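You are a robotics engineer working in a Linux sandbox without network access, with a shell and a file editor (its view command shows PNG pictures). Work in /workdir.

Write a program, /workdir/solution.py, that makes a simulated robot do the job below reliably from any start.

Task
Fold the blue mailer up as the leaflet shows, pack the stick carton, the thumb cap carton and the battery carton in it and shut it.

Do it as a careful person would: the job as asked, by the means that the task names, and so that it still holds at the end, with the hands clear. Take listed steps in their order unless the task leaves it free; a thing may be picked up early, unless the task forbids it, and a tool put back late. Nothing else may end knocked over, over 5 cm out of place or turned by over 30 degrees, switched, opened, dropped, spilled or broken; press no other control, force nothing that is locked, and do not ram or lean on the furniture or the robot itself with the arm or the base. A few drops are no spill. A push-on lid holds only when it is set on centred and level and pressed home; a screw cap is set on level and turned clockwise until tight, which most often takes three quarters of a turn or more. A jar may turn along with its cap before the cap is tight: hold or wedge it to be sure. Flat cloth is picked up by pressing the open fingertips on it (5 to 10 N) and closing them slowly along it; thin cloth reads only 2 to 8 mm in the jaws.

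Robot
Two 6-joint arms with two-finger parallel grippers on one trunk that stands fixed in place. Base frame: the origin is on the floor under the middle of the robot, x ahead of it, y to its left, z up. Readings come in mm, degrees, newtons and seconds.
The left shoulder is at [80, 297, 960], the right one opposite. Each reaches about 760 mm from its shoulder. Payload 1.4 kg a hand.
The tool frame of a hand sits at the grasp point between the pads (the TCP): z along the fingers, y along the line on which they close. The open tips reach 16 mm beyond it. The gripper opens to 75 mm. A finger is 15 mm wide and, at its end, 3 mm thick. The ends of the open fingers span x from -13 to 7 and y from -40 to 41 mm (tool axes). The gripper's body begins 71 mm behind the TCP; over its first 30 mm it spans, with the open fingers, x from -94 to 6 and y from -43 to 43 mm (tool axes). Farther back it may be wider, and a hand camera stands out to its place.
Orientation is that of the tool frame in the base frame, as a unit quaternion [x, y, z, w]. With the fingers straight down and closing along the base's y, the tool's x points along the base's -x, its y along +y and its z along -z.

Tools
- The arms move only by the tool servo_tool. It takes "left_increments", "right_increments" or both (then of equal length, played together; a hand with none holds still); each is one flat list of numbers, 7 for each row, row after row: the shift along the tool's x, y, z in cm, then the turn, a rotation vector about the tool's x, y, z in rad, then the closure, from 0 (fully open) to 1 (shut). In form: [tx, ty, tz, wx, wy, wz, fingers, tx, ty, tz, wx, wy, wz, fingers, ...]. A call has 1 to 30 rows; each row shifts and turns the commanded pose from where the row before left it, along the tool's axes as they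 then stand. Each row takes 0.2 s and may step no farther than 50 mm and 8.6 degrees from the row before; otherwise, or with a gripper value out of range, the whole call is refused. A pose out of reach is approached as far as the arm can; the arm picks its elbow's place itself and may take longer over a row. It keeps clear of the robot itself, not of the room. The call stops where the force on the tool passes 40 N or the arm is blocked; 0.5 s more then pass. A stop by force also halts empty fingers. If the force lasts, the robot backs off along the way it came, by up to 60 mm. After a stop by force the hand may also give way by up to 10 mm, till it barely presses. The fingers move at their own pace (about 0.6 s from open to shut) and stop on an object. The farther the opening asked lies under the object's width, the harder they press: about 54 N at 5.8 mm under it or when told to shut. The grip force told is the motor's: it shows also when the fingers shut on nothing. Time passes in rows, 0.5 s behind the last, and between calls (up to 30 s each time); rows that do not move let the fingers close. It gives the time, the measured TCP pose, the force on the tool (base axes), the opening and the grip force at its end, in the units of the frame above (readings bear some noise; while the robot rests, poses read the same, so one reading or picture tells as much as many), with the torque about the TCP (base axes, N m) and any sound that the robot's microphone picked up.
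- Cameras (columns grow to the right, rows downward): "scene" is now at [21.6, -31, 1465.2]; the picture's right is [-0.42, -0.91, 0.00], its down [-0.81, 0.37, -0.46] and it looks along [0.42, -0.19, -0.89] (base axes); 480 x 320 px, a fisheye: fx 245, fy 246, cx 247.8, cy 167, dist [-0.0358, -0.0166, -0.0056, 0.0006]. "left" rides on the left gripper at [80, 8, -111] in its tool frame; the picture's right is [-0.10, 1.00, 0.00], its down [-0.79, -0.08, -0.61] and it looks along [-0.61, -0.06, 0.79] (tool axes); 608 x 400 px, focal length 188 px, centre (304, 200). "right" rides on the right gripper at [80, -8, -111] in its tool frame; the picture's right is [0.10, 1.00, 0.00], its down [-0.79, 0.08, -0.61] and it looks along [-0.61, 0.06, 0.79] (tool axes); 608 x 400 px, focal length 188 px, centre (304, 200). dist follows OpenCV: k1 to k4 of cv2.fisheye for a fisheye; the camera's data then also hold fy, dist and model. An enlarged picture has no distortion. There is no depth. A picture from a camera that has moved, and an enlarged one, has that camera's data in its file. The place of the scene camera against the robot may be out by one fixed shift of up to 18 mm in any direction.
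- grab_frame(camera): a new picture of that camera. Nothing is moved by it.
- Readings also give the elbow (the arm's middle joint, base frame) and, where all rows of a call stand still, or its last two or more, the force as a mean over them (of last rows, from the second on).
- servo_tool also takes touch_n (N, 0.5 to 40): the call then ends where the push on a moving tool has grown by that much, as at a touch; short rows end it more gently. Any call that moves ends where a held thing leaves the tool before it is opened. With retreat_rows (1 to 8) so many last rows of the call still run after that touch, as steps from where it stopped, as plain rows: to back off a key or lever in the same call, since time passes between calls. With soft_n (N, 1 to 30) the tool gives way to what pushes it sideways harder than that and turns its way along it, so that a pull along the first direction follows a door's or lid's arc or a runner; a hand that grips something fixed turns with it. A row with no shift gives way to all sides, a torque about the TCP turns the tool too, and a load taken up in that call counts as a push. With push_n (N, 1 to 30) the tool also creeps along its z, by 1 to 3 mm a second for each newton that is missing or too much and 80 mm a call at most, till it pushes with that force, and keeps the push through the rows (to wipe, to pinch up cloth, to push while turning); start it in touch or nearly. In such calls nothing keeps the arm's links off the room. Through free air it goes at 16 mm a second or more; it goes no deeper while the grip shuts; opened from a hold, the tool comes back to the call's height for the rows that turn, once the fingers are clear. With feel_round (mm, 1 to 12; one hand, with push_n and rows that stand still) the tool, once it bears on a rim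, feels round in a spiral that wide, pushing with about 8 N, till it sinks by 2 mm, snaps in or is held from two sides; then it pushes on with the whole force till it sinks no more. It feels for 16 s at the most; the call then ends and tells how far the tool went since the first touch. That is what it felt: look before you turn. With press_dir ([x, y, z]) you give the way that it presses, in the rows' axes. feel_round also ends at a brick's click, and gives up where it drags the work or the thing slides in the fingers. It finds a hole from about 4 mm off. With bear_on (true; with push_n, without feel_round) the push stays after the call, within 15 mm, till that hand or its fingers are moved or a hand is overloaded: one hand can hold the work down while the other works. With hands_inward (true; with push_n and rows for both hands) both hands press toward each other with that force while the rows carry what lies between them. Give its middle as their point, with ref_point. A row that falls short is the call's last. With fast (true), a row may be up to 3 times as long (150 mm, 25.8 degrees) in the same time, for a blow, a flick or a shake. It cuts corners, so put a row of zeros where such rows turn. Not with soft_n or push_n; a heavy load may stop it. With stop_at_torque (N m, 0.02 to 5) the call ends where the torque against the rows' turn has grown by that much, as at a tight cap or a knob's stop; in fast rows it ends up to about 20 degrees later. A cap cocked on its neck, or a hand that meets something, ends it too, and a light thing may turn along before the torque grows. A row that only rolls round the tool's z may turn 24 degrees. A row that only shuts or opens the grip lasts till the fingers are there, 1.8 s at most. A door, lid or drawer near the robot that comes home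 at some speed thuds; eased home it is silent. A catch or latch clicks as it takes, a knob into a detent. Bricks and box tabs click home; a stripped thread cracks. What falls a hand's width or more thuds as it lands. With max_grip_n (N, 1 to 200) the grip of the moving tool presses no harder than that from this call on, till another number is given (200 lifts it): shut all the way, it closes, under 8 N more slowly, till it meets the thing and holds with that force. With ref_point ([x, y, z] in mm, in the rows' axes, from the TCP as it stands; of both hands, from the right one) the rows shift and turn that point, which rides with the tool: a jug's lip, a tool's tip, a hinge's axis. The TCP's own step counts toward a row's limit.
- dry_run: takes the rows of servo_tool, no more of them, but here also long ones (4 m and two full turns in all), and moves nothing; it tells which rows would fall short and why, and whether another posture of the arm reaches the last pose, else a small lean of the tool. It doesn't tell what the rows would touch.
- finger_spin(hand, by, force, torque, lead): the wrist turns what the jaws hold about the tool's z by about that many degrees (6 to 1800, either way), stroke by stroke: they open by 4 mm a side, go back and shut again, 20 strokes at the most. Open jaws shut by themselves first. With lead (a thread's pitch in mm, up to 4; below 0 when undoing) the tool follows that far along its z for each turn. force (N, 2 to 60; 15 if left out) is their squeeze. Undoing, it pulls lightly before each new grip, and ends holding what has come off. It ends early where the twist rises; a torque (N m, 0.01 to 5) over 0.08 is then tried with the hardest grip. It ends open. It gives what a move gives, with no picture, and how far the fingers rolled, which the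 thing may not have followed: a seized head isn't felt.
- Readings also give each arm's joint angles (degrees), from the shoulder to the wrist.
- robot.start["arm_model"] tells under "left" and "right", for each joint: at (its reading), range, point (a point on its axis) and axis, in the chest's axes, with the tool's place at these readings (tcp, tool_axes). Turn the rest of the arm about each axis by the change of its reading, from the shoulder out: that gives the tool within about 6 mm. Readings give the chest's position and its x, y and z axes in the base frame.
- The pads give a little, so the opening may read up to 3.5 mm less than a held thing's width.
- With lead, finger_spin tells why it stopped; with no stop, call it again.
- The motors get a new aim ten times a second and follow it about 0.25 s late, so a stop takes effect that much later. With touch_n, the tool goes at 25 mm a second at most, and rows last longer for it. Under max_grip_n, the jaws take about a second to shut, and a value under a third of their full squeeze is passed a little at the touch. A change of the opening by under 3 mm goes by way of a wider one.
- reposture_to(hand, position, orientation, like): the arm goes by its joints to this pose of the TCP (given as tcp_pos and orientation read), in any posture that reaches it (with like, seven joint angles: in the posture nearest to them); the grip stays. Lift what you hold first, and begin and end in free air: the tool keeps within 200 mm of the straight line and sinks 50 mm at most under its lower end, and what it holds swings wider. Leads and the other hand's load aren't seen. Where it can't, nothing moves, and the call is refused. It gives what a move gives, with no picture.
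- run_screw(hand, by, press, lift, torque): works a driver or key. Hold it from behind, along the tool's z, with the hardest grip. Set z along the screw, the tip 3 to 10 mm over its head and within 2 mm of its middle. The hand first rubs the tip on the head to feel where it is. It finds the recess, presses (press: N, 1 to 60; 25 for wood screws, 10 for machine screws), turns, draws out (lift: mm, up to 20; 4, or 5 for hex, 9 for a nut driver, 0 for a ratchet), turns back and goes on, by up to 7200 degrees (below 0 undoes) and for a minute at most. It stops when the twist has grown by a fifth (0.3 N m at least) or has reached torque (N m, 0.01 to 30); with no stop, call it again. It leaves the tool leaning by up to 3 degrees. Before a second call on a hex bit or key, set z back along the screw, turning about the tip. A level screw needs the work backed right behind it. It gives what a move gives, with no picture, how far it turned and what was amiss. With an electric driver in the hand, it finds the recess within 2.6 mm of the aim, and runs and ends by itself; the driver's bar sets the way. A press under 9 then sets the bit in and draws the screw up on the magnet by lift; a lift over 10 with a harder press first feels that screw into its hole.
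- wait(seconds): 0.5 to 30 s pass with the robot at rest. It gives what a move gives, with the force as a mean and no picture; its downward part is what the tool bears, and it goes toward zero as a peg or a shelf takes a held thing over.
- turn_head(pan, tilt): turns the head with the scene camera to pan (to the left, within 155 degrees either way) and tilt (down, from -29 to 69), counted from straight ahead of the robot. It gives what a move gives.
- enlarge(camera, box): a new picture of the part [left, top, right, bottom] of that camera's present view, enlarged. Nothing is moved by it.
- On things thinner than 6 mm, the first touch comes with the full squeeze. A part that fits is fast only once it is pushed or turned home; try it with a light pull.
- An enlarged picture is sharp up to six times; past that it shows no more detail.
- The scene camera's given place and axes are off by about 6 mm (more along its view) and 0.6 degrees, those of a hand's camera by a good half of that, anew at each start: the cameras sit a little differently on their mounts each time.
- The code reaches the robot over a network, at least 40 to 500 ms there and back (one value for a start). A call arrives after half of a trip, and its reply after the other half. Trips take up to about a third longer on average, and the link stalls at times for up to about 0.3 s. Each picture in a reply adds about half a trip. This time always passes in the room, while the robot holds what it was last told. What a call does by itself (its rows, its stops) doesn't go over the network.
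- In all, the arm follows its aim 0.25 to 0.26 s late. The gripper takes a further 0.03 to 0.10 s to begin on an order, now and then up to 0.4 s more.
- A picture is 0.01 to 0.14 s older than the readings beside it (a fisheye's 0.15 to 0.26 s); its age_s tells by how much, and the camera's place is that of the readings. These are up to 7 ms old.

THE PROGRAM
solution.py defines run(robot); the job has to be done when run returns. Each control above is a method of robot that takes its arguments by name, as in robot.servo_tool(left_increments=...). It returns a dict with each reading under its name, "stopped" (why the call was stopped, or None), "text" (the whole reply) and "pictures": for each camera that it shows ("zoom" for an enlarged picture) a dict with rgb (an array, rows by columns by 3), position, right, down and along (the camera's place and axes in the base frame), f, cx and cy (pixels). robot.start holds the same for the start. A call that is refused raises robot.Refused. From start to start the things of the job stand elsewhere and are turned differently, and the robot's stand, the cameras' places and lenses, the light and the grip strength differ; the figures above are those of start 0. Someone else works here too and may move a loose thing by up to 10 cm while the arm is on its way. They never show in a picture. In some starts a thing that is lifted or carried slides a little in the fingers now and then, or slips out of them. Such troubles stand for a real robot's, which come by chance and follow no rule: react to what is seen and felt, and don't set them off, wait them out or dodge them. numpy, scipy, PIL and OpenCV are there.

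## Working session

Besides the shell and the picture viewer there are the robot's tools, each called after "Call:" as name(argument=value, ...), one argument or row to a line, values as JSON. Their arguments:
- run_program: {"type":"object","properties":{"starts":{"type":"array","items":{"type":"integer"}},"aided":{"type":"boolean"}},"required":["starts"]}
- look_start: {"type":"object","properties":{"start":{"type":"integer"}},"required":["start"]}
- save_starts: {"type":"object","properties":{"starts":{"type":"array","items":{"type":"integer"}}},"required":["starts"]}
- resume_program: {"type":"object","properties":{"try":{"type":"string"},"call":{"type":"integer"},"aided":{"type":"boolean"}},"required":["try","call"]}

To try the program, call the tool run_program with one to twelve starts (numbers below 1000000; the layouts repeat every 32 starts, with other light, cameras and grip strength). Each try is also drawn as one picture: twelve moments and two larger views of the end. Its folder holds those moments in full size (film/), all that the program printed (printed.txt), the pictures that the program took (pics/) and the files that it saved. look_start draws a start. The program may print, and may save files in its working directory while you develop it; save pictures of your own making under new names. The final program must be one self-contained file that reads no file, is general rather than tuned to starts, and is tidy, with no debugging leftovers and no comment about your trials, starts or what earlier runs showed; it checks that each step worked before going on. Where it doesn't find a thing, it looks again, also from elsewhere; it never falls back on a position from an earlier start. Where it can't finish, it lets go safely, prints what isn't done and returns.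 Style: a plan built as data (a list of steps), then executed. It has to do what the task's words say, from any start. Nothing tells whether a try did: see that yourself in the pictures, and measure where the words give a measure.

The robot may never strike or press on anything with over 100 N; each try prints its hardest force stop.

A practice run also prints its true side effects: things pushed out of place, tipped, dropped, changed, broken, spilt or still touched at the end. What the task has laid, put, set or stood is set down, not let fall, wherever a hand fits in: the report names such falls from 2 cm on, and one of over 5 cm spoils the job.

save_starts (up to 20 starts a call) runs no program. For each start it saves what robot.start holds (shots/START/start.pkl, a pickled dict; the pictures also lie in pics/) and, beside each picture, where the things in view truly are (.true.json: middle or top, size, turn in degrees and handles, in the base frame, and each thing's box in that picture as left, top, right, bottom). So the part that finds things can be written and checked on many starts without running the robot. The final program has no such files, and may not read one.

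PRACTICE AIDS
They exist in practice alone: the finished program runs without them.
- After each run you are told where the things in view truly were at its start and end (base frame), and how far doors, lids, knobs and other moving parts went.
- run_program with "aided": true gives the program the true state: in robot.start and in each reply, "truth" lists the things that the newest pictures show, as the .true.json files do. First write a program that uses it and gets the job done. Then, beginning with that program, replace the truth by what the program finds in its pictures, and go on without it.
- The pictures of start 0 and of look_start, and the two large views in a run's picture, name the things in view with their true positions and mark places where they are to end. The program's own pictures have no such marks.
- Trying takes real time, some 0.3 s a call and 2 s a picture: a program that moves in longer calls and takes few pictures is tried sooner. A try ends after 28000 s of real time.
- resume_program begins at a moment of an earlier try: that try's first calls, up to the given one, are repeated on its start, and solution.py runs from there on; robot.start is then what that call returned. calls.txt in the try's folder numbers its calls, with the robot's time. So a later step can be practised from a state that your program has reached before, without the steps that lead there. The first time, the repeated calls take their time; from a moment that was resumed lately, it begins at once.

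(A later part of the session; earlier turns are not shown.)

```bash
cd /workdir; cat dev/p2_vision.py dev/p3_calib.py dev/p4_job.py dev/dbg.py; cat mk.sh
```

```text
# ------------------------------------------------------------------ vision

class View:
    """A picture with its camera."""

    def __init__(self, data, error):
        self.rgb, self.f = data["rgb"], data["f"]
        self.scale = vec(data["f"], data.get("fy", data["f"]))
        self.centre = vec(data["cx"], data["cy"])
        self.dist = data["dist"] if data.get("model") == "fisheye" else None
        axes = Rotation.from_matrix(np.column_stack([data["right"], data["down"], data["along"]])).as_matrix()
        self.stated = Frame(data["position"], axes)
        self.frame = error @ self.stated
        smooth = cv2.GaussianBlur(self.rgb.astype(np.float32), (0, 0), 0.7)
        self.blue = (smooth[..., 2] - smooth[..., 0]) / (smooth[..., 2] + smooth[..., 0] + 25)

    def project(self, points):
        c = (np.asarray(points, float) - self.frame.p) @ self.frame.R
        if self.dist is None:
            gain = 1 / np.maximum(c[..., 2:], 1e-3)
        else:
            r = np.linalg.norm(c[..., :2], axis=-1, keepdims=True) + 1e-9
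            angle = np.arctan2(r, c[..., 2:])
            gain = angle * np.polyval([*self.dist[::-1], 1], angle ** 2) / r
        return self.centre + self.scale * gain * c[..., :2]

    def sample(self, image, pixels):
        grid = (np.clip(pixels, -1e4, 1e4) - 0.5).astype(np.float32)
        return cv2.remap(image, grid[..., 0], grid[..., 1], cv2.INTER_LINEAR)


def blank_outline():
    """The right half of the flat blank's cut edges, the card on their left."""
    ear = [(128, 54.5), (132, 58), (132, 104), (107, 118.5), (85, 120), (85, 122.3)]
    front = [(0, -111.5), (7.4, -114.6), (10.5, -122.3)] + [(x, -y) for x, y in ear[::-1]]
    side = [(132, -53), (159.5, -53), (159.8, -48.5), (235, -45.5), (235, 45.5), (159.8, 48.5), (159.5, 53), (132, 53)]
    wing = [(76.7, 124.5), (88, 125.5), (100, 130), (112, 137.5), (125, 149.5), (138.5, 166), (138.5, 192.5),
            (76.7, 214), (76.7, 221.5), (72, 221.9)]
    tuck = [(50 + 22 * cos(a), 263.7 + 22 * sin(a)) for a in np.linspace(0, 90, 5)] + [(0, 285.7)]
    return [front, side, ear, wing + tuck]


def edge_samples(line, spacing=5):
    """Points along a polyline with their outward normals."""
    points, normals = [], []
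    for a, b in zip(np.array(line[:-1], float), np.array(line[1:], float)):
        length = np.linalg.norm(b - a)
        count = int(length / spacing) if length > 6 else 0
        for share in (np.arange(count) + 0.5) / max(count, 1):
            points.append([*(a + share * (b - a)), 3])
            normals.append([(b - a)[1] / length, (a - b)[0] / length, 0])
    return np.reshape(points, (-1, 3)), np.reshape(normals, (-1, 3))


def flat_edges():
    points, normals = (np.vstack(part) for part in zip(*map(edge_samples, blank_outline())))
    return np.vstack([points, points * (-1, 1, 1)]), np.vstack([normals, normals * (-1, 1, 1)])


def find_edges(view, points, normals, reach):
    """For each model point: its pixel, the outward direction, how far off blue meets wood, and if it does."""
    pixels = view.project(points)
    along = view.project(points + 0.5 * np.cross(Z, normals)) - pixels
    out = along[:, ::-1] * (1, -1) / (np.linalg.norm(along, axis=1, keepdims=True) + 1e-9)
    out *= np.sign(((view.project(points + 0.5 * normals) - pixels) * out).sum(1, keepdims=True))
    steps = np.arange(-reach - 3, reach + 3.01, 0.5)
    blue = view.sample(view.blue, pixels[:, None] + out[:, None] * steps[:, None])
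    drop = (blue[:, 4:-8] - blue[:, 8:-4]) * (blue[:, :-12] > 0.12) * (blue[:, 12:] < -0.05)
    drop *= 1 - 0.5 * (steps[6:-6] / reach) ** 2
    best = np.clip(drop.argmax(1), 1, drop.shape[1] - 2)
    before, peak, after = (drop[np.arange(len(best)), best + i] for i in (-1, 0, 1))
    fine = 0.25 * (before - after) / np.minimum(before - 2 * peak + after, -1e-3) * (before > 0) * (after > 0)
    ahead = (points - view.frame.p) @ view.frame.R[:, 2] > 20
    return pixels, out, steps[6:-6][best] + np.clip(fine, -0.5, 0.5), (peak > 0.1) & ahead


def fit_flat(view, blank, reaches=(45, 45, 30, 20, 12, 8, 5, 4, 3, 3)):
    """Lay the flat blank's outline on a picture: its frame, the fit's information and the edge points met."""
    points, normals = flat_edges()
    for reach in reaches:
        placed = blank(points)
        pixels, out, miss, found = find_edges(view, placed, normals @ blank.R.T, reach)
        if found.sum() < 20:
            return blank, np.zeros((6, 6)), 0
        moves = [axis for axis in np.eye(3)] + [np.cross(axis, placed - blank.p) / 100 for axis in np.eye(3)]
        J = np.column_stack([((view.project(placed + 0.1 * m) - pixels) * out).sum(1) * 10 for m in moves])
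        change = np.zeros(6)
        for _ in range(6):
            weight = found / (1 + ((miss - J @ change) / max(0.5, reach / 6)) ** 2)
            information = (J.T * weight) @ J
            change = np.linalg.solve(information + np.eye(6) * 0.003 * reach, (J.T * weight) @ miss)
        blank = Frame(blank.p + change[:3], turn(np.degrees(change[3:] / 100)) @ blank.R)
    return blank, information, int((found & (np.abs(miss - J @ change) < 1)).sum())


# ------------------------------------------------------------- calibration

ERROR_SPREAD = np.repeat([15, 1.2, 2.5, 2.5, 3.5, 0.35], 3)


def calibrate(arm, blank, shots):
    """Fit the arm's errors to where its camera saw the blank from several poses."""
    def misses(errors):
        terms = [errors / ERROR_SPREAD]
        for reading, seen, root in shots:
            expected = arm.true_tool(reading, errors) @ arm.mount_error(errors) @ seen
            terms.append(root @ vec(expected.p - blank.p, np.radians(turn_of(expected.R @ blank.R.T)) * 100))
        return np.concatenate(terms)
    arm.errors = least_squares(misses, arm.errors, x_scale=ERROR_SPREAD, loss="soft_l1", f_scale=2).x
    arm.aim = Aim(arm.true_tool(chain(arm.hand, arm.joints)[0], arm.errors), arm.aim.opening)


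def sighting(body, hand, blank):
    """Where the hand's camera sees the blank, in the tool's axes, or None."""
    arm, view = body.arms[hand], body.picture(hand)
    seen, information, count = fit_flat(view, blank)
    if count < 70:
        return None
    lever = np.eye(6)
    lever[:3, 3:] = np.cross(np.eye(3), arm.tool.p - blank.p).T / 100
    spread = np.linalg.inv(information / 2 + 1e-6 * np.eye(6))
    back = np.linalg.inv(lever)
    spread = spread + back @ np.diag([0.5] * 3 + [0.25] * 3) ** 2 @ back.T
    root = np.linalg.cholesky(np.linalg.inv(spread)).T
    return arm.reading, arm.reading.inverse() @ body.camera_error(hand).inverse() @ seen, root


def park_aim(hand, opening=0):
    return Aim(Frame((270, 400 * HANDS[hand], 970), tool_axes(-Z, -X)), opening)


def calibration_aims(arm, blank):
    """Poses over the blank, with many rolls and leans, from which the hand's camera sees it."""
    s = HANDS[arm.hand]
    for roll, azimuth, tilt in ((0, 0, 10), (-80, 90, 35), (-80, -90, 20), (0, 180, 15), (0, 0, 45),
                                (80, 90, 20), (80, -90, 35)):
        for back in np.arange(0, 1, 0.1):
            place = blank((0, 20, 90))
            place[:2] += back * (shoulder(arm.hand) - place)[:2] * 0.6
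            out = heading(place - shoulder(arm.hand))
            R = tool_axes(lean(out + s * azimuth, tilt), turn(Z * (out + s * roll)) @ -X)
            aim = Aim(Frame(place, R))
            if arm.margin([aim]) > 6:
                yield aim
                break


def calibrate_arm(body, hand, blank):
    arm, shots = body.arms[hand], []
    for aim in calibration_aims(arm, blank):
        body.move(**{hand: body.swing(hand, aim) + [aim]}, step=45)
        shot = sighting(body, hand, blank)
        if shot:
            shots.append(shot)
            calibrate(arm, blank, shots)
    body.move(**{hand: body.swing(hand, park_aim(hand))}, step=45)
    return shots


# --------------------------------------------------------------------- job

MIRROR = np.diag([-1.0, 1, 1])


class Job:
    """What is known of the mailer, and the moves that are made on it (in the mailer's own axes)."""

    def __init__(self, robot):
        self.body = Body(robot)
        self.box = None

    def aim(self, point, R, opening=0, force=(0, 0, 0), touch=TIP, side=1):
        """The waypoint that puts the tool's point touch at a point of the mailer; side -1 mirrors it."""
        if side < 0:
            point, force = MIRROR @ vec(point), MIRROR @ vec(force)
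            R, touch = MIRROR @ R * (1, -1, 1), vec(touch) * (1, -1, 1)
        return Aim(self.box @ Frame(point, R) @ Frame(-vec(touch)), opening, self.box.R @ vec(force), touch)

    def move(self, step=30, **ways):
        return self.body.move(step=step, **ways)


def lower_pad(R, opening=OPENING):
    """The tip of the pad that hangs lower, in the tool's axes."""
    return vec(0, -np.sign(R[2, 1]) * opening / 2, 16)


import pickle,base64
np.set_printoptions(precision=1,suppress=True,linewidth=170)
def true_blank(truth):
    t=[t for t in truth if t['name']=='blue mailer'][0]
    return level_frame(*t['centre'][:2],740,t['yaw'])
def short(n): return ''.join(w[0] for w in n.split()[2:]).upper()+('id' if n.endswith('lid') else '')
def angles(truth,all=False):
    o=[];m=''
    for t in truth or []:
        if t['name']=='blue mailer': m=f"M({t['centre'][0]:.0f},{t['centre'][1]:.0f},{t['centre'][2]:.0f}) {t['yaw']:.0f} t{t['tilt']:.0f} "
        if 'now' in t and (all or abs(t['now'])>.5): o.append(short(t['name'])+f"={t['now']:.0f}")
    return m+' '.join(sorted(o))
def pack(o):
    if isinstance(o,dict): return {k:pack(v) for k,v in o.items()}
    if isinstance(o,(list,tuple)): return type(o)(pack(v) for v in o)
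    if type(o).__name__ in globals() and hasattr(o,'__dict__'): return {'@':type(o).__name__,**{k:pack(v) for k,v in vars(o).items() if k not in('robot','reply')}}
    return o
def unpack(o):
    if isinstance(o,dict):
        d={k:unpack(v) for k,v in o.items() if k!='@'}
        if '@' in o: x=object.__new__(globals()[o['@']]); x.__dict__.update({'touch':TIP,'step':None} if o['@']=='Aim' else {}); x.__dict__.update(d); return x
        return d
    if isinstance(o,(list,tuple)): return type(o)(unpack(v) for v in o)
    return o
class Spy:
    def __init__(s,r): s.r=r; s.start=r.start; s.truth=r.start.get('truth'); s.n=0
    def __getattr__(s,k):
        def f(**kw):
            s.n+=1; r=getattr(s.r,k)(**kw); [print('   >>',l) for l in r.get('text','').splitlines() if k=='servo_tool' and not l.startswith(('left','right','chest','head','time'))]; s.truth=r.get('truth',s.truth); KNOWN.update({short(t['name']):t['now'] for t in s.truth or [] if 'now' in t}); return r
        return f
STATE=None; KNOWN={}
def begin(robot,make):
    global SPY
    SPY=Spy(robot)
    if STATE is None: return make(SPY)
    d=pickle.loads(base64.b64decode(STATE)); j=unpack(d['job']); SPY.n=d['n']
    b=getattr(j,'body',j); b.robot=SPY; b.reply=robot.start; j.at_step=d['name']
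    return j
def mark(j,name):
    pickle.dump(dict(job=pack(j),n=SPY.n,name=name),open(f'st_{name}.pkl','wb')); print(f'## {name} call {SPY.n}',angles(SPY.truth))
def stat(j,tag,h=None,off=TIP):
    s=''
    if h:
        a=j.body.arms[h]; I=j.box.inverse()
        s=f"tip{I(a.tool(off))} aim{I(a.aim.tool(off))} F{I.R@a.force} w{a.opening:.0f}"
    print(tag,s,angles(SPY.truth))
def shot(j,p=(0,0,40),r=190): j.body.close_up(j.box(p),r)
FAKE=False
def need(n,lo):
    v=[KNOWN.get(n,999)]
    assert FAKE or (v and v[0]>lo),(n,v)
#!/bin/bash
# mk.sh experiment.py [run_dir state_name]
cd /workdir; cat dev/p[0-9]* dev/dbg.py dev/xlib.py $1 > solution.py
if [ -n "$2" ]; then python3 - "$2" "$3" <<'P'
import sys,base64,pickle,glob
d=sorted(glob.glob(f'runs/{sys.argv[1]}*'))[-1]
b=open(f'{d}/st_{sys.argv[2]}.pkl','rb').read()
open('solution.py','a').write(f"\nSTATE={base64.b64encode(b)!r}\n"); print('resume',d,'call',pickle.loads(b)['n'])
P
fi
python3 -m py_compile solution.py
```

```bash
cd /workdir; sed -n 1,340p dev/xlib.py
```

```text
def best(j,hand,make,options,good=18):
    sc=[(min(good,j.body.arms[hand].margin(make(*o[1:])))-o[0],o) for o in options]
    s,o=max(sc,key=lambda t:t[0]); print('   choose',o,round(s+o[0],1))
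    if s+o[0]<0: raise Failed('reach')
    return o[1:]
def padR(az,tilt,side,swing):
    z=lean(az,tilt); R=tool_axes(z,turn(Z*(az+90*side))@X); return R@turn(Y*swing)
def TT(j,hinge,az):
    hinge=vec(hinge,1.5); d=lean(az,90)
    def T(R,a,r,Fr=0,Fz=0,g=75,h=1.5,Ft=0):
        u=-d*cos(a)+Z*sin(a); n=-d*sin(a)-Z*cos(a)
        return j.aim(hinge+r*u+h*n,R,g,-Fr*u-Fz*Z-Ft*n,lower_pad(R,g))
    return T
def hold(j,hand,p,R,F=15):
    p=vec(p,3)
    j.move(**{hand:[j.aim(p+Z*60,R),j.aim(p+Z*12,R),j.aim(p,R,0,(0,0,-2)).slowly(),j.aim(p,R,0,(0,0,-F))]})
def pinch(j,hinge,az,a,r,side,swing=0,g=0,F=(0,0,0),h=0):
    "fingers along the flap (angle a) pointing at its crease; TCP at radius r"
    d=lean(az,90); u=-d*cos(a)+Z*sin(a); n=-d*sin(a)-Z*cos(a)
    R=tool_axes(-u,side*np.cross(Z,d))@turn(Y*swing)
    return j.aim(vec(hinge,1.5)+r*u+h*n,R,g,F,(0,0,0))
def tstat(j,tag,h):
    a=j.body.arms[h]; I=j.box.inverse(); t=I@a.tool; m=I@a.aim.tool
    print(tag,f"tcp{t.p} d{t.p-m.p} rot{turn_of(t.R@m.R.T)} F{I.R@a.force} w{a.opening:.1f}",angles(SPY.truth))
def dry(j,hand,frames):
    c=j.body.arms[hand].command; rows=[]
    for f in frames:
        s=c.inverse()@f; rows+=[*s.p/10,*np.radians(turn_of(s.R)),1]; c=f
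    return j.body.robot.dry_run(**{hand+'_increments':[float(v) for v in rows]})
def span(j,hand,hinge,az,L,tops,N=15,P=10,gap=4):
    b=j.body; mv=lambda w,**k:j.move(**{hand:w},**k); d=lean(az,90); ax=np.cross(Z,d)
    def A(a,side,swing,g=75,N=0,dz=0,w=75):
        R=tool_axes(-Z,side*ax)@turn(Y*swing); R=turn(ax*(a-2.3))@R
        inner=vec(0,np.sign(R[:,1]@(turn(ax*a)@d))*w/2,16)
        return j.aim(vec(hinge,3+dz)+d*(w-L-(gap if w==75 else 0)),R,g,(0,0,-N),inner)
    side,swing=best(j,hand,lambda s,w:[A(a,s,w) for a in (0,tops[-1])],[(abs(s)*.5,sd,s) for sd in (1,-1) for s in range(-30,31,10)])
    S=lambda a,*r,**k:A(a,side,swing,*r,**k)
    mv(b.swing(hand,S(0,dz=70))+[S(0,dz=12),S(0,N=2).slowly(),S(-1,N=N),S(-1,N=N)]); tstat(j,'down',hand)
    w=L-1
    mv([S(-1,0,N,w=w)]*6,grip=P); tstat(j,'shut',hand)
    last=0
    for top in tops:
        mv([S(a,0,N,w=w) for a in range(last+5,top+1,5)]); tstat(j,f'to {top}',hand); last=top
    shot(j,vec(hinge,30),110)
    mv([S(top,75,3,w=w),S(top,75,0,w=w),S(top,75,0,w=w),S(top-15,dz=30),S(0,dz=70)],grip=200); shot(j); tstat(j,'away',hand)
def curl(j,hand,hinge,az,L,top,only=0,N=15,P=10,gap=4,stroke=55,swings=range(-40,41,10)):
    b=j.body; mv=lambda w,**k:j.move(**{hand:w},**k); d=lean(az,90); ax=np.cross(Z,d); arm=b.arms[hand]
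    def A(a,side,swing,g=75,N=0,dz=0,w=75,off=0,r=0):
        R=turn(ax*a)@tool_axes(-Z,side*ax)@turn(Y*swing)
        inner=vec(0,np.sign(R[:,1]@(turn(ax*a)@d))*w/2,16)
        return j.aim(vec(hinge,3+dz)+d*off+turn(ax*a)@Z*r,R,g,(0,0,-N),inner)
    side,swing=best(j,hand,lambda s,w:[A(a,s,w) for a in (0,stroke)]+[A(top-90,s,w,w=3,r=L-30)]*(not only),[(abs(s)*.3,sd,s) for sd in (1,-1) for s in swings],10)
    S=lambda a,*r,**k:A(a,side,swing,*r,**k)
    o=75-L-gap
    mv(b.swing(hand,S(0,dz=70,off=o))+[S(0,dz=12,off=o),S(-2.3,N=2,off=o).slowly(),S(-3,N=N,off=o),S(-3,N=N,off=o)]+[S(-3,0,N,w=L-1)]*6+[S(a,0,N,w=L-1) for a in range(0,stroke+1,5)],grip=P); tstat(j,'span',hand)
    mv([S(stroke,75,8)]*2+[S(a,75,8) for a in range(stroke,-1,-5)]+[S(0,75,8)]); tstat(j,'back',hand)
    w=L*cos(25)
    mv([S(0,0,N,w=w)]*6); tstat(j,'hook',hand); w=arm.opening
    mv([S(a,0,N,w=w) for a in range(0,stroke+1,5)]); tstat(j,'stroke',hand)
    mv([S(stroke,75,8)]*2+[S(a,75,8) for a in range(stroke,-1,-5)]+[S(0,75,8)]); tstat(j,'back',hand)
    if only: mv([S(0,75,0),S(0,75,0,dz=70)],grip=200); return
    mv([S(0,g,8,w=g).slowly(3) for g in (60,50,40,30,20,10)]+[S(0,0,8,w=3)]*3,grip=200); tstat(j,'pinch',hand)
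    mv([S(a,0,8,w=3) for a in range(0,top-89,5)]); tstat(j,'top',hand); shot(j,vec(hinge,30),130)
    mv([S(a,0,3,w=3) for a in range(top-90,-6,-5)]+[S(-10,40,0,w=20,dz=5)]*3+[S(-10,40,0,w=20,dz=90)]); shot(j); tstat(j,'free',hand)
def lift(j,hand,hinge,az,L,strokes=(55,),N=13,P=6,gap=4,swings=range(-30,31,10),sides=(1,-1),skew=0):
    b=j.body; mv=lambda w,**k:j.move(**{hand:w},**k); d=lean(az,90); ax=np.cross(Z,d); arm=b.arms[hand]; G=min(75,L+gap+2)
    def A(a,side,swing,g=G,N=0,dz=0,w=G,off=0,T=0):
        R=turn(ax*a)@turn(Z*skew)@tool_axes(-Z,side*ax)@turn(Y*swing)
        inner=vec(-7*np.sign(swing)*min(1,abs(swing)/10),np.sign(R[:,1]@(turn(ax*a)@d))*w/2,16)
        return j.aim(vec(hinge,3+dz)+d*off,R,g,T*d-N*Z,inner)
    side,swing=best(j,hand,lambda s,w:[A(a,s,w) for a in (0,max(strokes))],[(abs(s)*.3,sd,s) for sd in sides for s in swings],10)
    S=lambda a,*r,**k:A(a,side,swing,*r,**k)
    o=G-L-gap; a0=-np.degrees(3/G)-1.6
    mv(b.swing(hand,S(0,dz=70,off=o))+[S(0,dz=12,off=o),S(a0,N=2,off=o).slowly(),S(a0,N=N,off=o)]); tstat(j,'down',hand)
    for i,stroke in enumerate(strokes):
        w=L-1 if i==0 else L*cos(25); a0=a0*(i==0)
        mv([S(a0,(G+w-3)/2,N-3,w=w,T=2)]*2+[S(a0,w-3,N-3,w=w-3,T=2)]*3,grip=16); tstat(j,'near',hand)
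        low=w-7
        mv([S(a0,low,N,w=w-2,T=1)]*2,grip=P); b.picture(hand); tstat(j,'shut',hand); w=max(arm.opening,w-8)
        mv([S(a,low,N,w=w) for a in (-3,-1.5,0,1.5,3,5,8,12)]); shot(j); tstat(j,'12',hand)
        if arm.opening<low+1 and 'BW' not in angles(SPY.truth): mv([S(0,G,0,dz=50)],grip=200); return False
        mv([S(a,0,N,w=w) for a in range(15,stroke+1,5)],grip=8); shot(j); tstat(j,'stroke',hand)
        if len(strokes)==1:
            mv([S(stroke,75,6)]*3+[S(stroke,75,0),S(stroke-10,75,0,dz=40),S(10,75,0,dz=110)],grip=200); return True
        mv([S(stroke,G,6)]*2+[S(a,G,6) for a in range(stroke,-1,-5)]+[S(0,G,6)])
    mv([S(0,G,0),S(0,G,0,dz=70)],grip=200); return True
def park(j,hand): j.move(**{hand:j.body.swing(hand,park_aim(hand))},step=45)
def elastic(a): return np.radians(min(a,0.44*a+5.5))
def press(j,hand,H,F=22):
    "H(F,dz) -> aim"
    j.move(**{hand:j.body.swing(hand,H(dz=90))+[H(dz=12),H((0,0,-2)).slowly(),H((0,0,-F))]})
def hand_of(s): return 'right' if s>0 else 'left'
def HS(j,s): return lambda F=(0,0,0),dz=0: j.aim((150,-8,3+dz),turn(Y*36)@tool_axes(-Z,X),62,F,(6,0,15),s)
def unpress(j,hand,H): j.move(**{hand:[H(),H(),H(dz=10),H(dz=130)]})
def trim(j,hand,A,way,tries=3,most=6):
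    arm=j.body.arms[hand]; add=0
    for i in range(tries):
        miss=(A.tool(A.touch)-arm.tool(A.touch))@(j.box.R@way)
        print(f'   miss {miss:.1f}')
        if miss<2: break
        add=min(most,add+0.15*miss); j.move(**{hand:[A.shifted(0,A.force+j.box.R@way*add)]})
def carry(j,a,b_,w=36,hand='right'):
    def C(c,g,dz=0,F=0):
        d=turn(Z*c[2])@X; out=vec(c[:2],0)-shoulder(hand)*(1,1,0)
        return Aim(Frame(vec(c[:2],740+20+dz),tool_axes(-Z,-d*np.sign(d@out))),g,(0,0,-F))
    mv=lambda w,**k:j.move(**{hand:w},**k)
    mv(j.body.swing(hand,C(a,65,90))+[C(a,65,25),C(a,65).slowly(8)]); mv([C(a,0)]*5,grip=15); print('grip',j.body.arms[hand].opening)
    mv([C(a,0,70),C(b_,0,70),C(b_,0,10),C(b_,0,0,2).slowly()]+[C(b_,55)]*3+[C(b_,55,90)],grip=200)
def HB(j): return lambda F=(0,0,0),dz=0: j.aim((62,200,3+dz),turn(Z*-15)@turn(Y*38)@tool_axes(-Z,X),12,F,(6,0,15))
def PF(j):
    R0=turn(Y*-28)@tool_axes(-Z,-X); sg=np.sign(R0[1,1])
    def P(a,g=56,phi=0,F=(0,0,0),h=0):
        t=np.interp(phi,(80,150),(0,TILT))
        top=vec(-40,51.5-103*cos(phi)-70*cos(a-t)-1.5-h,1.5+103*sin(phi)+70*sin(a-t))
        return j.aim(top,turn(X*t)@R0,g,F,(0,-sg*max(g,3)/2,-6))
    return P
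TILT=8
def close_in(j,aims,mask=(1,1,0),tries=4,tol=3):
    off={h:np.zeros(3) for h in aims}
    for _ in range(tries):
        miss={h:(a.tool(a.touch)-j.body.arms[h].tool(a.touch))*mask for h,a in aims.items()}; print('   miss',*miss.values())
        if max(map(np.linalg.norm,miss.values()))<tol: break
        for h in aims: off[h]=off[h]+0.9*miss[h]
        j.move(step=10,**{h:[a.shifted(off[h],a.force)] for h,a in aims.items()})
def drag(j,goal,N=7):
    b=j.body; start=j.box
    def D(s,share,N=N,dz=0,k=0):
        p=vec(110*s,0,3); way=goal(p)-start(p)
        j.box=start.toward(goal,share); a=j.aim((110,0,3+dz),turn(Y*25)@tool_axes(-Z,X),30,(0,0,-N),(5,0,15),s)
        a.force=a.force+k*0.45*N*way/max(10,np.linalg.norm(way)); return a
    both=lambda f,**k:j.move(**{hand_of(s):f(s) for s in(1,-1)},**k)
    both(lambda s:b.swing(hand_of(s),D(s,0,0,80))+[D(s,0,0,80)]); both(lambda s:[D(s,0,0,12),D(s,0,1).slowly(),D(s,0),D(s,0)])
    both(lambda s:[D(s,0,k=1)]+[D(s,t,k=1) for t in np.linspace(0,1,6)]+[D(s,1,k=1)],step=12); close_in(j,{hand_of(s):D(s,1,k=1) for s in(1,-1)}); stat(j,'drag','left'); stat(j,'drag','right')
    both(lambda s:[D(s,1),D(s,1,0),D(s,1,0,10),D(s,1,0,80)]); j.box=true_blank(SPY.truth); stat(j,'dragged')
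def catch(j):
    b=j.body; P=PF(j)
    press(j,'right',HB(j),13); print('lead',b.arms['right'].command.p-b.arms['right'].reading.p); stat(j,'hold','right')
    j.move(left=b.swing('left',P(24,h=10).shifted(Z*60))+[P(24,h=10),P(24).slowly()]+[P(25,F=(0,2,0)),P(28,F=(0,4,0))]+[P(a,F=(0,4,0)) for a in range(30,91,4)]); stat(j,'up','left')
    j.move(left=[P(90,g,F=(0,3,0)) for g in (40,30,20,10,0,0,0)]); tstat(j,'pinch','left'); assert b.arms['left'].opening>1 or FAKE
def tilt_base(j):
    b=j.body; P=PF(j); H=HB(j)
    def force(phi,k=1):
        Fn=(0.28*(elastic(phi)+np.radians(np.interp(phi,(0,50,90,150),(-42,8,25,45))))+np.interp(phi,(130,155),(0,.4)))/0.103
        return vec(0,sin(phi),cos(phi))*Fn*k+vec(0,cos(phi),-sin(phi))*np.interp(phi,(0,20,60,110,150),(0,5,8,8,4))
    for lo,hi in((5,60),(65,110),(115,155)):
        j.move(left=[P(90,0,p,force(p)) for p in range(lo,hi+1,5)]); shot(j,(0,70,60),190); tstat(j,f'phi {hi}','left')
    j.move(left=[P(90,0,p,force(p,(p-90)/70)*np.interp(p,(95,120),(0.2,1))) for p in range(150,94,-5)]); tstat(j,'relaxed','left')
    j.move(right=[H(),H(),H(dz=8),H(dz=50),H(dz=150).shifted(j.box.R@vec(80,-60,0))]); tstat(j,'free','left'); park(j,'right')
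    j.box=level_frame(385,57,740,-93)
    j.move(left=[P(90,0,p,(0,0,-2)) for p in range(90,-1,-5)]+[P(90,0,0,(0,0,-3))]); shot(j); tstat(j,'down','left')
    j.move(left=[P(90,50)]*2+[P(a) for a in (80,70,60,50,40,30)]+[P(30,h=8),P(30,h=8).shifted(Z*100)]); shot(j)
def back_wall(j,s):
    b=j.body; hand=hand_of(s); mv=lambda w:j.move(**{hand:w})
    def Q(a,F=0,x=45,h=0):
        u=vec(0,cos(a),sin(a)); n=vec(0,sin(a),-cos(a))
        p=vec(x,51.5,1.5)+56*u+(np.interp(a,(15,60,90,150),(5,7,8.5,5))+h)*n
        R=turn(Y*np.interp(a,(30,90,135),(68,62,30)))@tool_axes(-Z,-Y)
        return j.aim(p,R,0,-F*n-u*min(0.6*F,2.5),TIP,s)
    mv(b.swing(hand,Q(24,x=165).shifted(j.box.R@vec(20*s,-30,70)))+[Q(24,x=165),Q(24,x=110),Q(45,x=45).slowly(10)]); shot(j,(70*s,70,20),120); stat(j,'under',hand)
    last=45
    for top in (70,110,155):
        A=list(range(last,top+1,5)); last=top
        F=[(0.3*min(elastic(a),np.radians(max(0,a-38))))/.056+np.interp(a,(110,155),(0,3)) for a in A]
        mv([Q(a,f) for a,f in zip(A,F)]); shot(j,(20*s,30,50),160); stat(j,f'to {top}',hand)
    trim(j,hand,Q(155,F[-1]),vec(0,-0.42,-0.9)); stat(j,'trim',hand)
    mv([Q(a,(a-90)/10) for a in range(150,89,-10)]+[Q(85,h=15),Q(85,h=15,x=165),Q(85,h=15,x=175).shifted(j.box.R@vec(20*s,-100,40))]); shot(j); stat(j,'free',hand)
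def front_wall(j,s):
    b=j.body; hand=hand_of(s); mv=lambda w:j.move(**{hand:w})
    def Q(a,F=0,h=0):
        u=vec(0,-cos(a),sin(a)); n=vec(0,-sin(a),-cos(a)); o=vec(20,-51.5,1.5)
        p=o+55*u+(4.5+h)*n if a>=85 else o+70*u+vec(0,-7-h,-16)
        R=turn(X*np.interp(a,(40,80,130),(8,18,8)))@turn(Y*28)@tool_axes(-Z,X)
        return j.aim(p,R,0,-F*n-u*np.interp(a,(80,90,110,130),(0,1,1,-0.5)) if a>60 else Y*F,TIP,s)
    mv(b.swing(hand,Q(35,h=8).shifted(Z*90))+[Q(35,h=8),Q(35)]); stat(j,'at',hand)
    last=40
    for top in (90,155):
        A=list(range(last,top+1,5)); last=top
        F=[max(2.5,0.27*min(elastic(a),np.radians(max(0,a-35)))/.055)+np.interp(a,(130,155),(0,8)) for a in A]
        mv([Q(a,f) for a,f in zip(A,F)]); shot(j,(0,-30,30),130); stat(j,f'to {top}',hand)
    trim(j,hand,Q(155,F[-1]),vec(0,0.42,-0.9)); stat(j,'trim',hand)
    mv([Q(a,(a-90)/10) for a in range(150,89,-10)]+[Q(85,h=15),Q(85,h=15).shifted(Z*80)]); shot(j); stat(j,'free',hand)
def ear(j,s,e,top=155):
    "e=-1 front, +1 back"
    b=j.body; h=hand_of(s)
    def Q(a,F=0,gap=0):
        u=vec(cos(a),-e*sin(a),0); n=vec(sin(a),e*cos(a),0)
        az=np.interp(a,(-30,60,150),(-5,-10,-35) if e>0 else (-35,-25,0))
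        R=turn(Z*az)@turn(Y*50)@tool_axes(-Z,-Y)
        return j.aim(vec(85,51.5*e,18)+34*u+(np.interp(a,(0,90,150),(8,3,7))+gap)*n,R,0,-F*n,TIP,s)
    g=10 if e>0 else 22
    out=j.box.R@vec(50*s,-5,35)
    j.move(**{h:b.swing(h,Q(-30,gap=g).shifted(out+j.box.R@vec(20*s,-20,25)))+[Q(-30,gap=g).shifted(out),Q(-30,gap=g),Q(-30)]}); stat(j,'at',h)
    last=-20
    for t in (80,top):
        A=list(range(last,t+1,5)); last=t
        F=[0.1*elastic(a+25)/.034 for a in A]
        j.move(**{h:[Q(a,f) for a,f in zip(A,F)]}); shot(j,(70*s,0,40),120); stat(j,f'to {t}',h)
    j.move(**{h:[Q(a,(a-90)/20) for a in range(top-5,89,-10)]+[Q(85,gap=15),Q(85,gap=15).shifted(out*1.5)]}); shot(j); stat(j,'free',h)
def front_ear(j,s,top=155,a0=28):
    b=j.body; h=hand_of(s)
    def P(a,g=0,dz=0):
        R=turn(Z*a)@turn(Y*-np.interp(a,(30,90,150),(0,14,5)))@tool_axes(-Z,-X)
        return j.aim(vec(85,-51.5,48+dz)+turn(Z*a)@X*26,R,g,(0,0,0),TIP,s)
    j.move(**{h:b.swing(h,P(a0,70,70))+[P(a0,70,25),P(a0,70).slowly(8)]+[P(a0,g) for g in(50,30,15,0,0,0)]}); tstat(j,'pinch',h)
    j.move(**{h:[P(a) for a in range(a0+2,top+1,5)]}); shot(j,(70*s,0,40),120); tstat(j,'top',h)
    j.move(**{h:[P(a) for a in range(top,89,-5)]+[P(90,20)]*2+[P(90,20,60)]}); shot(j); tstat(j,'free',h)
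def G(j,s,g=0,F=0,dz=0,roll=0): return j.aim((-68,-51.5,46+dz),turn(Y*(-40-roll))@tool_axes(-Z,-X),g,(0,0,-F),TIP,s)
def grasp(j,s,F=12):
    h=hand_of(-s); j.move(**{h:j.body.swing(h,G(j,s,50,dz=70))+[G(j,s,50,dz=35),G(j,s,50).slowly(10)]+[G(j,s,g) for g in(35,20,10,0,0,0)]+[G(j,s,0,F)]},grip=200); tstat(j,'grasp',h)
def ungrasp(j,s):
    h=hand_of(-s); j.move(**{h:[G(j,s),G(j,s)]+[G(j,s,30)]*3+[G(j,s,30,dz=80)]}); park(j,h)
def roll(j,s):
    b=j.body; h=hand_of(s); mv=lambda w,**k:j.move(**{h:w},**k)
    u=lambda a:vec(cos(a),0,sin(a))
    RR=lambda t:turn(Y*t)@turn(X*22)@tool_axes(-Z,-Y)
    def U(p,t,g=0,F=(0,0,0)): return j.aim(p,RR(t),g,F,(0,g/2,16),s)
    def K(al,rho,r,t,g=0,F=1.5):
        be=al+rho; p=vec(88.2,0,1.5)+71.1*u(al)+6.8*u(al+rho/2)+r*u(be)+5*u(be-90)
        return U(p,t,g,F*u(be+90))
    def V(t,g,z,F=(-3,0,-2),close=None): return j.aim((89.7,0,z),RR(t),g if close is None else close,F,(0,-g/2,16),s)
    o=hand_of(-s); j.move(**{o:[G(j,s),G(j,s,dz=35,roll=3).slowly(8)],h:b.swing(h,U((275,-10,70),55))}); shot(j,(100*s,0,30),170); tstat(j,'lifted',o)
    mv([U((265,-10,16),55),U((260,-10,10),55).slowly(),U((205,-5,12),55).slowly(8)]); shot(j,(170*s,0,30),120); stat(j,'under',h)
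    j.move(**{o:[G(j,s,dz=5).slowly(8),G(j,s).slowly(),G(j,s,0,12)]}); shot(j,(170*s,0,30),120); tstat(j,'lowered',o); j.box=true_blank(SPY.truth); mark(j,'under')
    mv([K(8,35,45,55),K(20,42,45,55),K(38,50,42,52),K(55,55,40,50)],step=12); shot(j,(100*s,0,50),120); stat(j,'55',h)
    mv([K(60,56,40,50,30),K(65,58,40,50,60),K(78,60,38,50,60),V(50,60,52)],step=12); shot(j,(70*s,0,50),120); tstat(j,'90',h)
    mv([V(40,58,42),V(25,49,38)],step=12); shot(j,(70*s,0,50),120); tstat(j,'120',h)
    mv([V(10,38,28),V(3,34,24)],step=12); shot(j,(70*s,0,50),120); tstat(j,'150',h); mark(j,'prelock')
    mv([V(0,g,24,(-1,0,0)) for g in (26,18,10)]+[V(0,10,24,(0,0,0),0)]*4,grip=30); shot(j,(70*s,0,50),120); tstat(j,'lock',h); print(b.reply['text'])
    mv([V(0,10,24,(0,0,0),30)]*3,grip=200); tstat(j,'open',h)
    mv([V(0,10,130,(0,0,0),30)]); park(j,h); shot(j,(70*s,0,50),120); tstat(j,'away',h)
def HB(j): return lambda F=(0,0,0),dz=0: j.aim((58,106,3+dz),turn(Y*33)@tool_axes(-Z,X),14,F,(7,0,16))
TILT=-4
def catch(j):
    b=j.body; P=PF(j)
    press(j,'right',HB(j),20); stat(j,'hold','right')
    j.move(left=b.swing('left',P(24,h=10).shifted(Z*60))+[P(24,h=10),P(24).slowly()]+[P(25,F=(0,2,0)),P(28,F=(0,4,0))]+[P(a,F=(0,4,0)) for a in range(30,91,4)]); stat(j,'up','left')
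    j.move(left=[P(90,g,F=(0,3,0)) for g in (40,30,20,10,0,0,0)]); tstat(j,'pinch','left'); assert b.arms['left'].opening>1 or FAKE
def bforce(phi,k=1,N=0):
    n=vec(0,sin(phi),cos(phi)); u=vec(0,-cos(phi),sin(phi))
    Fn=0.5+0.28*(elastic(phi)+np.radians(np.interp(phi,(0,50,90,150),(-42,8,25,45))))/0.103+np.interp(phi,(130,155),(0,4))
    return n*Fn*k-u*N
def HW(j): return lambda F=(0,0,0),dz=0: j.aim((58,116,3+dz),turn(X*1.5)@turn(Y*30)@tool_axes(-Z,X),75,F,(7,37.5,16))
def tilt1(j):
    b=j.body; P=PF(j); H=HW(j)
    j.move(left=[P(90,0,p,bforce(p)) for p in range(5,101,5)]); tstat(j,'100','left')
    j.move(left=[P(90,0,p,bforce(p)) for p in range(105,121,5)]); shot(j,(0,60,60),190); tstat(j,'120','left')
    j.move(left=[P(90,0,120,bforce(120,1,8))]*2); tstat(j,'N','left')
    j.move(right=[H(),H(),H(dz=8),H(dz=8).shifted(j.box.R@vec(50,45,20)),H(dz=8).shifted(j.box.R@vec(180,55,120))]); tstat(j,'free','left')
    j.move(right=[H(dz=8).shifted(j.box.R@vec(290,-60,170))]); shot(j,(0,30,60),190)
def PT(j,phi,t,F=(0,0,0),g=0):
    R0=turn(Y*-28)@tool_axes(-Z,-X); sg=np.sign(R0[1,1])
    top=vec(-40,51.5-103*cos(phi),1.5+103*sin(phi))+turn(X*t)@vec(0,-1.5,70)
    return j.aim(top,turn(X*t)@R0,g,F,(0,-sg*1.5,-6))
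def tilt2(j):
    b=j.body
    j.move(left=[PT(j,p,-3,bforce(p,1,7)) for p in range(125,146,5)]); shot(j,(0,70,60),190); tstat(j,'phi 145','left')
    b.robot.wait(seconds=30); tstat(j,'waited','left')
    T=lambda p:np.interp(p,(0,20,60,100,140),(10,28,42,40,0))
    for lo,hi in((140,100),(95,70),(65,40)):
        j.move(left=[PT(j,p,T(p),(0,0,-np.interp(p,(40,70,100,140),(4,3,2,6)))) for p in range(lo,hi-1,-5)]); shot(j,(0,70,60),190); tstat(j,f'back {hi}','left')
    j.move(left=[PT(j,p,T(p),(0,0,-4)) for p in range(35,-1,-5)]+[PT(j,0,0,(0,0,-6))]); shot(j); tstat(j,'down','left')
    j.box=true_blank(SPY.truth); place(j,level_frame(392,65,740,-92)); j.move(left=[PT(j,0,0,(0,0,-12))])
def place(j,goal):
    P=PF(j); start=j.box; w=[P(90,0).shifted(Z*8)]
    j.box=goal; w+=[P(90,0).shifted(Z*8).slowly(12),P(90,0,0,(0,0,-3)).slowly()]
    j.move(left=w); stat(j,'placed','left')
    if not FAKE: j.box=true_blank(SPY.truth)
def G(j,s,g=0,F=0,dz=0,roll=0,Fy=0,x=-66): return j.aim((x,-51.5,50+dz),turn(Y*(-40-roll))@tool_axes(-Z,-X),g,(0,Fy,-F),TIP,s)
def back_push(j,s,top,a0=65,wait=8):
    b=j.body; h=hand_of(s); o=hand_of(-s)
    def Q(a,F=0,gap=0,x=60):
        u=vec(0,cos(a),sin(a)); n=vec(0,sin(a),-cos(a))
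        R=turn(Z*np.interp(a,(60,100,150),(8,4,0)))@turn(Y*np.interp(a,(90,150),(62,52)))@tool_axes(-Z,-Y)
        return j.aim(vec(x,51.5,1.5)+54*u+(np.interp(a,(90,150),(8.5,6))+gap)*n,R,0,-F*n,TIP,s)
    j.move(**{h:b.swing(h,Q(a0,gap=25,x=175).shifted(Z*40))+[Q(a0,gap=25,x=165),Q(a0,gap=25),Q(a0)]}); shot(j,(60*s,60,60),140); stat(j,'behind',h)
    A=list(range(a0+5,top+1,5)); F=[0.8+0.28*np.radians(max(0,a-a0))/.054+np.interp(a,(130,155),(0,8)) for a in A]
    j.move(**{h:[Q(a,f) for a,f in zip(A,F)],o:[G(j,s,0,16,Fy=.5*f*sin(a)) for a,f in zip(A,F)]}); b.robot.wait(seconds=wait); shot(j,(20*s,20,60),160); stat(j,f'to {top}',h)
    A=list(range(top-5,79,-10))
    j.move(**{h:[Q(a,max(0,(a-85)/12)) for a in A]+[Q(80,gap=20),Q(80,gap=20,x=165)],o:[G(j,s,0,14)]}); shot(j); stat(j,'free',h)
def ear(j,s,e,top=155):
    b=j.body; h=hand_of(s)
    def Q(a,F=0,gap=0):
        u=vec(cos(a),-e*sin(a),0); n=vec(sin(a),e*cos(a),0)
        if e>0: R=turn(Z*np.interp(a,(-30,60,150),(8,-5,-35)))@turn(Y*52)@tool_axes(-Z,-Y); d=np.interp(a,(0,90,150),(8,3,7))
        else: R=turn(Z*np.interp(a,(0,90,150),(-32,-15,8)))@turn(Y*45)@tool_axes(-Z,X); d=np.interp(a,(0,90,150),(6,6,8))
        W=turn(X*-np.interp(a,(-10,30,90,150),(22,12,10,20))) if e>0 else np.eye(3)
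        return j.aim(vec(85,51.5*e,1.5)+W@(vec(0,0,20)+35*u+(d+gap)*n),R,0,-F*W@n,TIP,s)
    a0=-5
    out=j.box.R@vec(50*s,0,35)
    j.move(**{h:b.swing(h,Q(a0,gap=14).shifted(out))+[Q(a0,gap=14).shifted(out),Q(a0,gap=14),Q(a0)]}); stat(j,'at',h)
    A=list(range(a0+5,top+1,5))
    j.move(**{h:[Q(a,0.5+0.1*elastic(a-a0)/.035) for a in A]}); b.robot.wait(seconds=4); shot(j,(70*s,0,40),120); stat(j,f'to {top}',h)
    j.move(**{h:[Q(a,(a-90)/20) for a in range(top-5,89,-10)]+[Q(85,gap=15),Q(85,gap=15).shifted(out*(1,1,2))]}); shot(j); stat(j,'free',h)
def roll(j,s):
    b=j.body; h=hand_of(s); o=hand_of(-s); mv=lambda w,**k:j.move(**{h:w},**k)
    u=lambda a:vec(cos(a),0,sin(a))
    RR=lambda t:turn(Y*t)@turn(X*25)@tool_axes(-Z,-Y)
    def U(p,t,g=0,F=(0,0,0)): return j.aim(vec(p)-3*Y,RR(t),g,F,(0,g/2,16),s)
    def K(al,rho,r,t,g=0,F=1.5):
        be=al+rho; p=vec(88.2,0,1.5)+71.1*u(al)+6.8*u(al+rho/2)+r*u(be)+5*u(be-90)
        return U(p,t,g,F*u(be+90))
    def V(t,g,z,F=(-3,0,-2),close=None): return j.aim((89.7,0,z),RR(t),g if close is None else close,F,(0,-g/2,16),s)
    j.move(**{o:[G(j,s),G(j,s,dz=35,roll=3).slowly(8)],h:b.swing(h,U((275,-10,70),55))}); tstat(j,'lifted',o)
    mv([U((265,-10,16),55),U((260,-10,10),55).slowly(),U((205,-5,12),55).slowly(8)])
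    j.move(**{o:[G(j,s,dz=5).slowly(8),G(j,s).slowly(),G(j,s,0,12)]}); shot(j,(130*s,0,30),150); tstat(j,'lowered',o); j.box=true_blank(SPY.truth); mark(j,'under')
    mv([K(8,35,45,55),K(20,42,45,55),K(38,50,42,52),K(55,55,40,50)],step=12); shot(j,(100*s,0,50),120); stat(j,'55',h)
    mv([K(60,56,40,50,30),K(65,58,40,50,60),K(78,60,38,50,60),V(50,60,52),V(40,58,42),V(25,49,38)],step=12); shot(j,(70*s,0,50),120); tstat(j,'120',h)
    mv([V(10,38,28),V(3,34,22),V(0,34,12,(-1,0,-3))],step=12); tstat(j,'150',h); mark(j,'prelock')
    mv([V(0,g,12,(-1,0,0)) for g in (26,18)]+[V(0,12,12,(0,0,0),0)]*5,grip=35); shot(j,(70*s,0,50),120); tstat(j,'lock',h)
    mv([V(0,10,12,(0,0,0),30)]*3+[V(0,10,130,(0,0,0),30)],grip=200); park(j,h); shot(j,(70*s,0,50),120); tstat(j,'away',h)
def back_push(j,s,top,a0=65,wait=8):
    b=j.body; h=hand_of(s)
    def Q(a,F=0,gap=0,x=60):
        u=vec(0,cos(a),sin(a)); n=vec(0,sin(a),-cos(a))
        R=turn(Z*np.interp(a,(60,100,150),(8,4,0)))@turn(Y*np.interp(a,(90,150),(62,52)))@tool_axes(-Z,-Y)
        return j.aim(vec(x,51.5,1.5)+54*u+(np.interp(a,(90,150),(8.5,6))+gap)*n,R,0,-F*n,TIP,s)
    j.move(**{h:b.swing(h,Q(a0,gap=25,x=175).shifted(Z*40))+[Q(a0,gap=25,x=165),Q(a0,gap=25),Q(a0)]}); stat(j,'behind',h)
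    A=list(range(a0+5,top+1,5)); F=[0.8+0.28*np.radians(max(0,a-a0))/.054+np.interp(a,(130,155),(0,5)) for a in A]
    j.move(**{h:[Q(a,f) for a,f in zip(A,F)]}); b.robot.wait(seconds=wait); shot(j,(20*s,20,60),160); stat(j,f'to {top}',h)
    A=list(range(top-5,79,-10))
    j.move(**{h:[Q(a,max(0,(a-85)/12)) for a in A]+[Q(80,gap=20),Q(80,gap=20,x=165)]}); shot(j); stat(j,'free',h)
def ear(j,s,e,top=155,wall=86):
    b=j.body; h=hand_of(s)
    def Q(a,F=0,gap=0):
        u=vec(cos(a),-e*sin(a),0); n=vec(sin(a),e*cos(a),0)
        if e>0: R=turn(Z*np.interp(a,(-30,60,150),(8,-5,-35)))@turn(Y*52)@tool_axes(-Z,-Y); d=np.interp(a,(0,90,150),(8,3,7))
        else: R=turn(Z*np.interp(a,(0,90,150),(-32,-15,8)))@turn(Y*45)@tool_axes(-Z,X); d=np.interp(a,(0,90,150),(6,6,8))
        W=turn(X*(wall-90+np.interp(a,(-10,30,90,150),(0,10,8,-6)))) if e>0 else np.eye(3)
        return j.aim(vec(85,51.5*e,1.5)+W@(vec(0,0,20)+35*u+(d+gap)*n),R,0,-F*W@n,TIP,s)
    a0=-5
    out=j.box.R@vec(50*s,0,35)
    j.move(**{h:b.swing(h,Q(a0,gap=14).shifted(out))+[Q(a0,gap=14).shifted(out),Q(a0,gap=14),Q(a0)]})
    A=list(range(a0+5,top+1,5))
    j.move(**{h:[Q(a,0.5+0.1*elastic(a-a0)/.035) for a in A]}); b.robot.wait(seconds=4); shot(j,(70*s,0,40),120); stat(j,f'to {top}',h)
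    j.move(**{h:[Q(a,(a-90)/20) for a in range(top-5,89,-10)]+[Q(85,gap=15),Q(85,gap=15).shifted(out*(1,1,2))]}); shot(j); stat(j,'free',h)
def recatch(j,s,a0=40):
    b=j.body; h=hand_of(-s); R0=turn(Y*-40)@tool_axes(-Z,-X); sg=np.sign(R0[1,1])
    def P(a,g=56,F=(0,0,0),dz=0): return j.aim((-66,-53-70*cos(a),dz+70*sin(a)-20),R0,g,F,(0,-sg*max(g,3)/2,16),s)
    j.move(**{h:b.swing(h,P(a0,dz=70))+[P(a0,dz=20),P(a0).slowly(8)]+[P(a,F=(0,3,0)) for a in range(a0+5,91,5)]+[P(90,g,F=(0,3,0)) for g in (40,30,20,10,0,0,0)]+[G(j,s,0,12)]}); tstat(j,'pinch',h)
def W(j,s,g=0,F=0,dz=0,roll=0): return j.aim((84.8,-3,38+dz),turn(Y*roll)@turn(X*20)@tool_axes(-Z,-Y),g,(0,0,-F),TIP,s)
```

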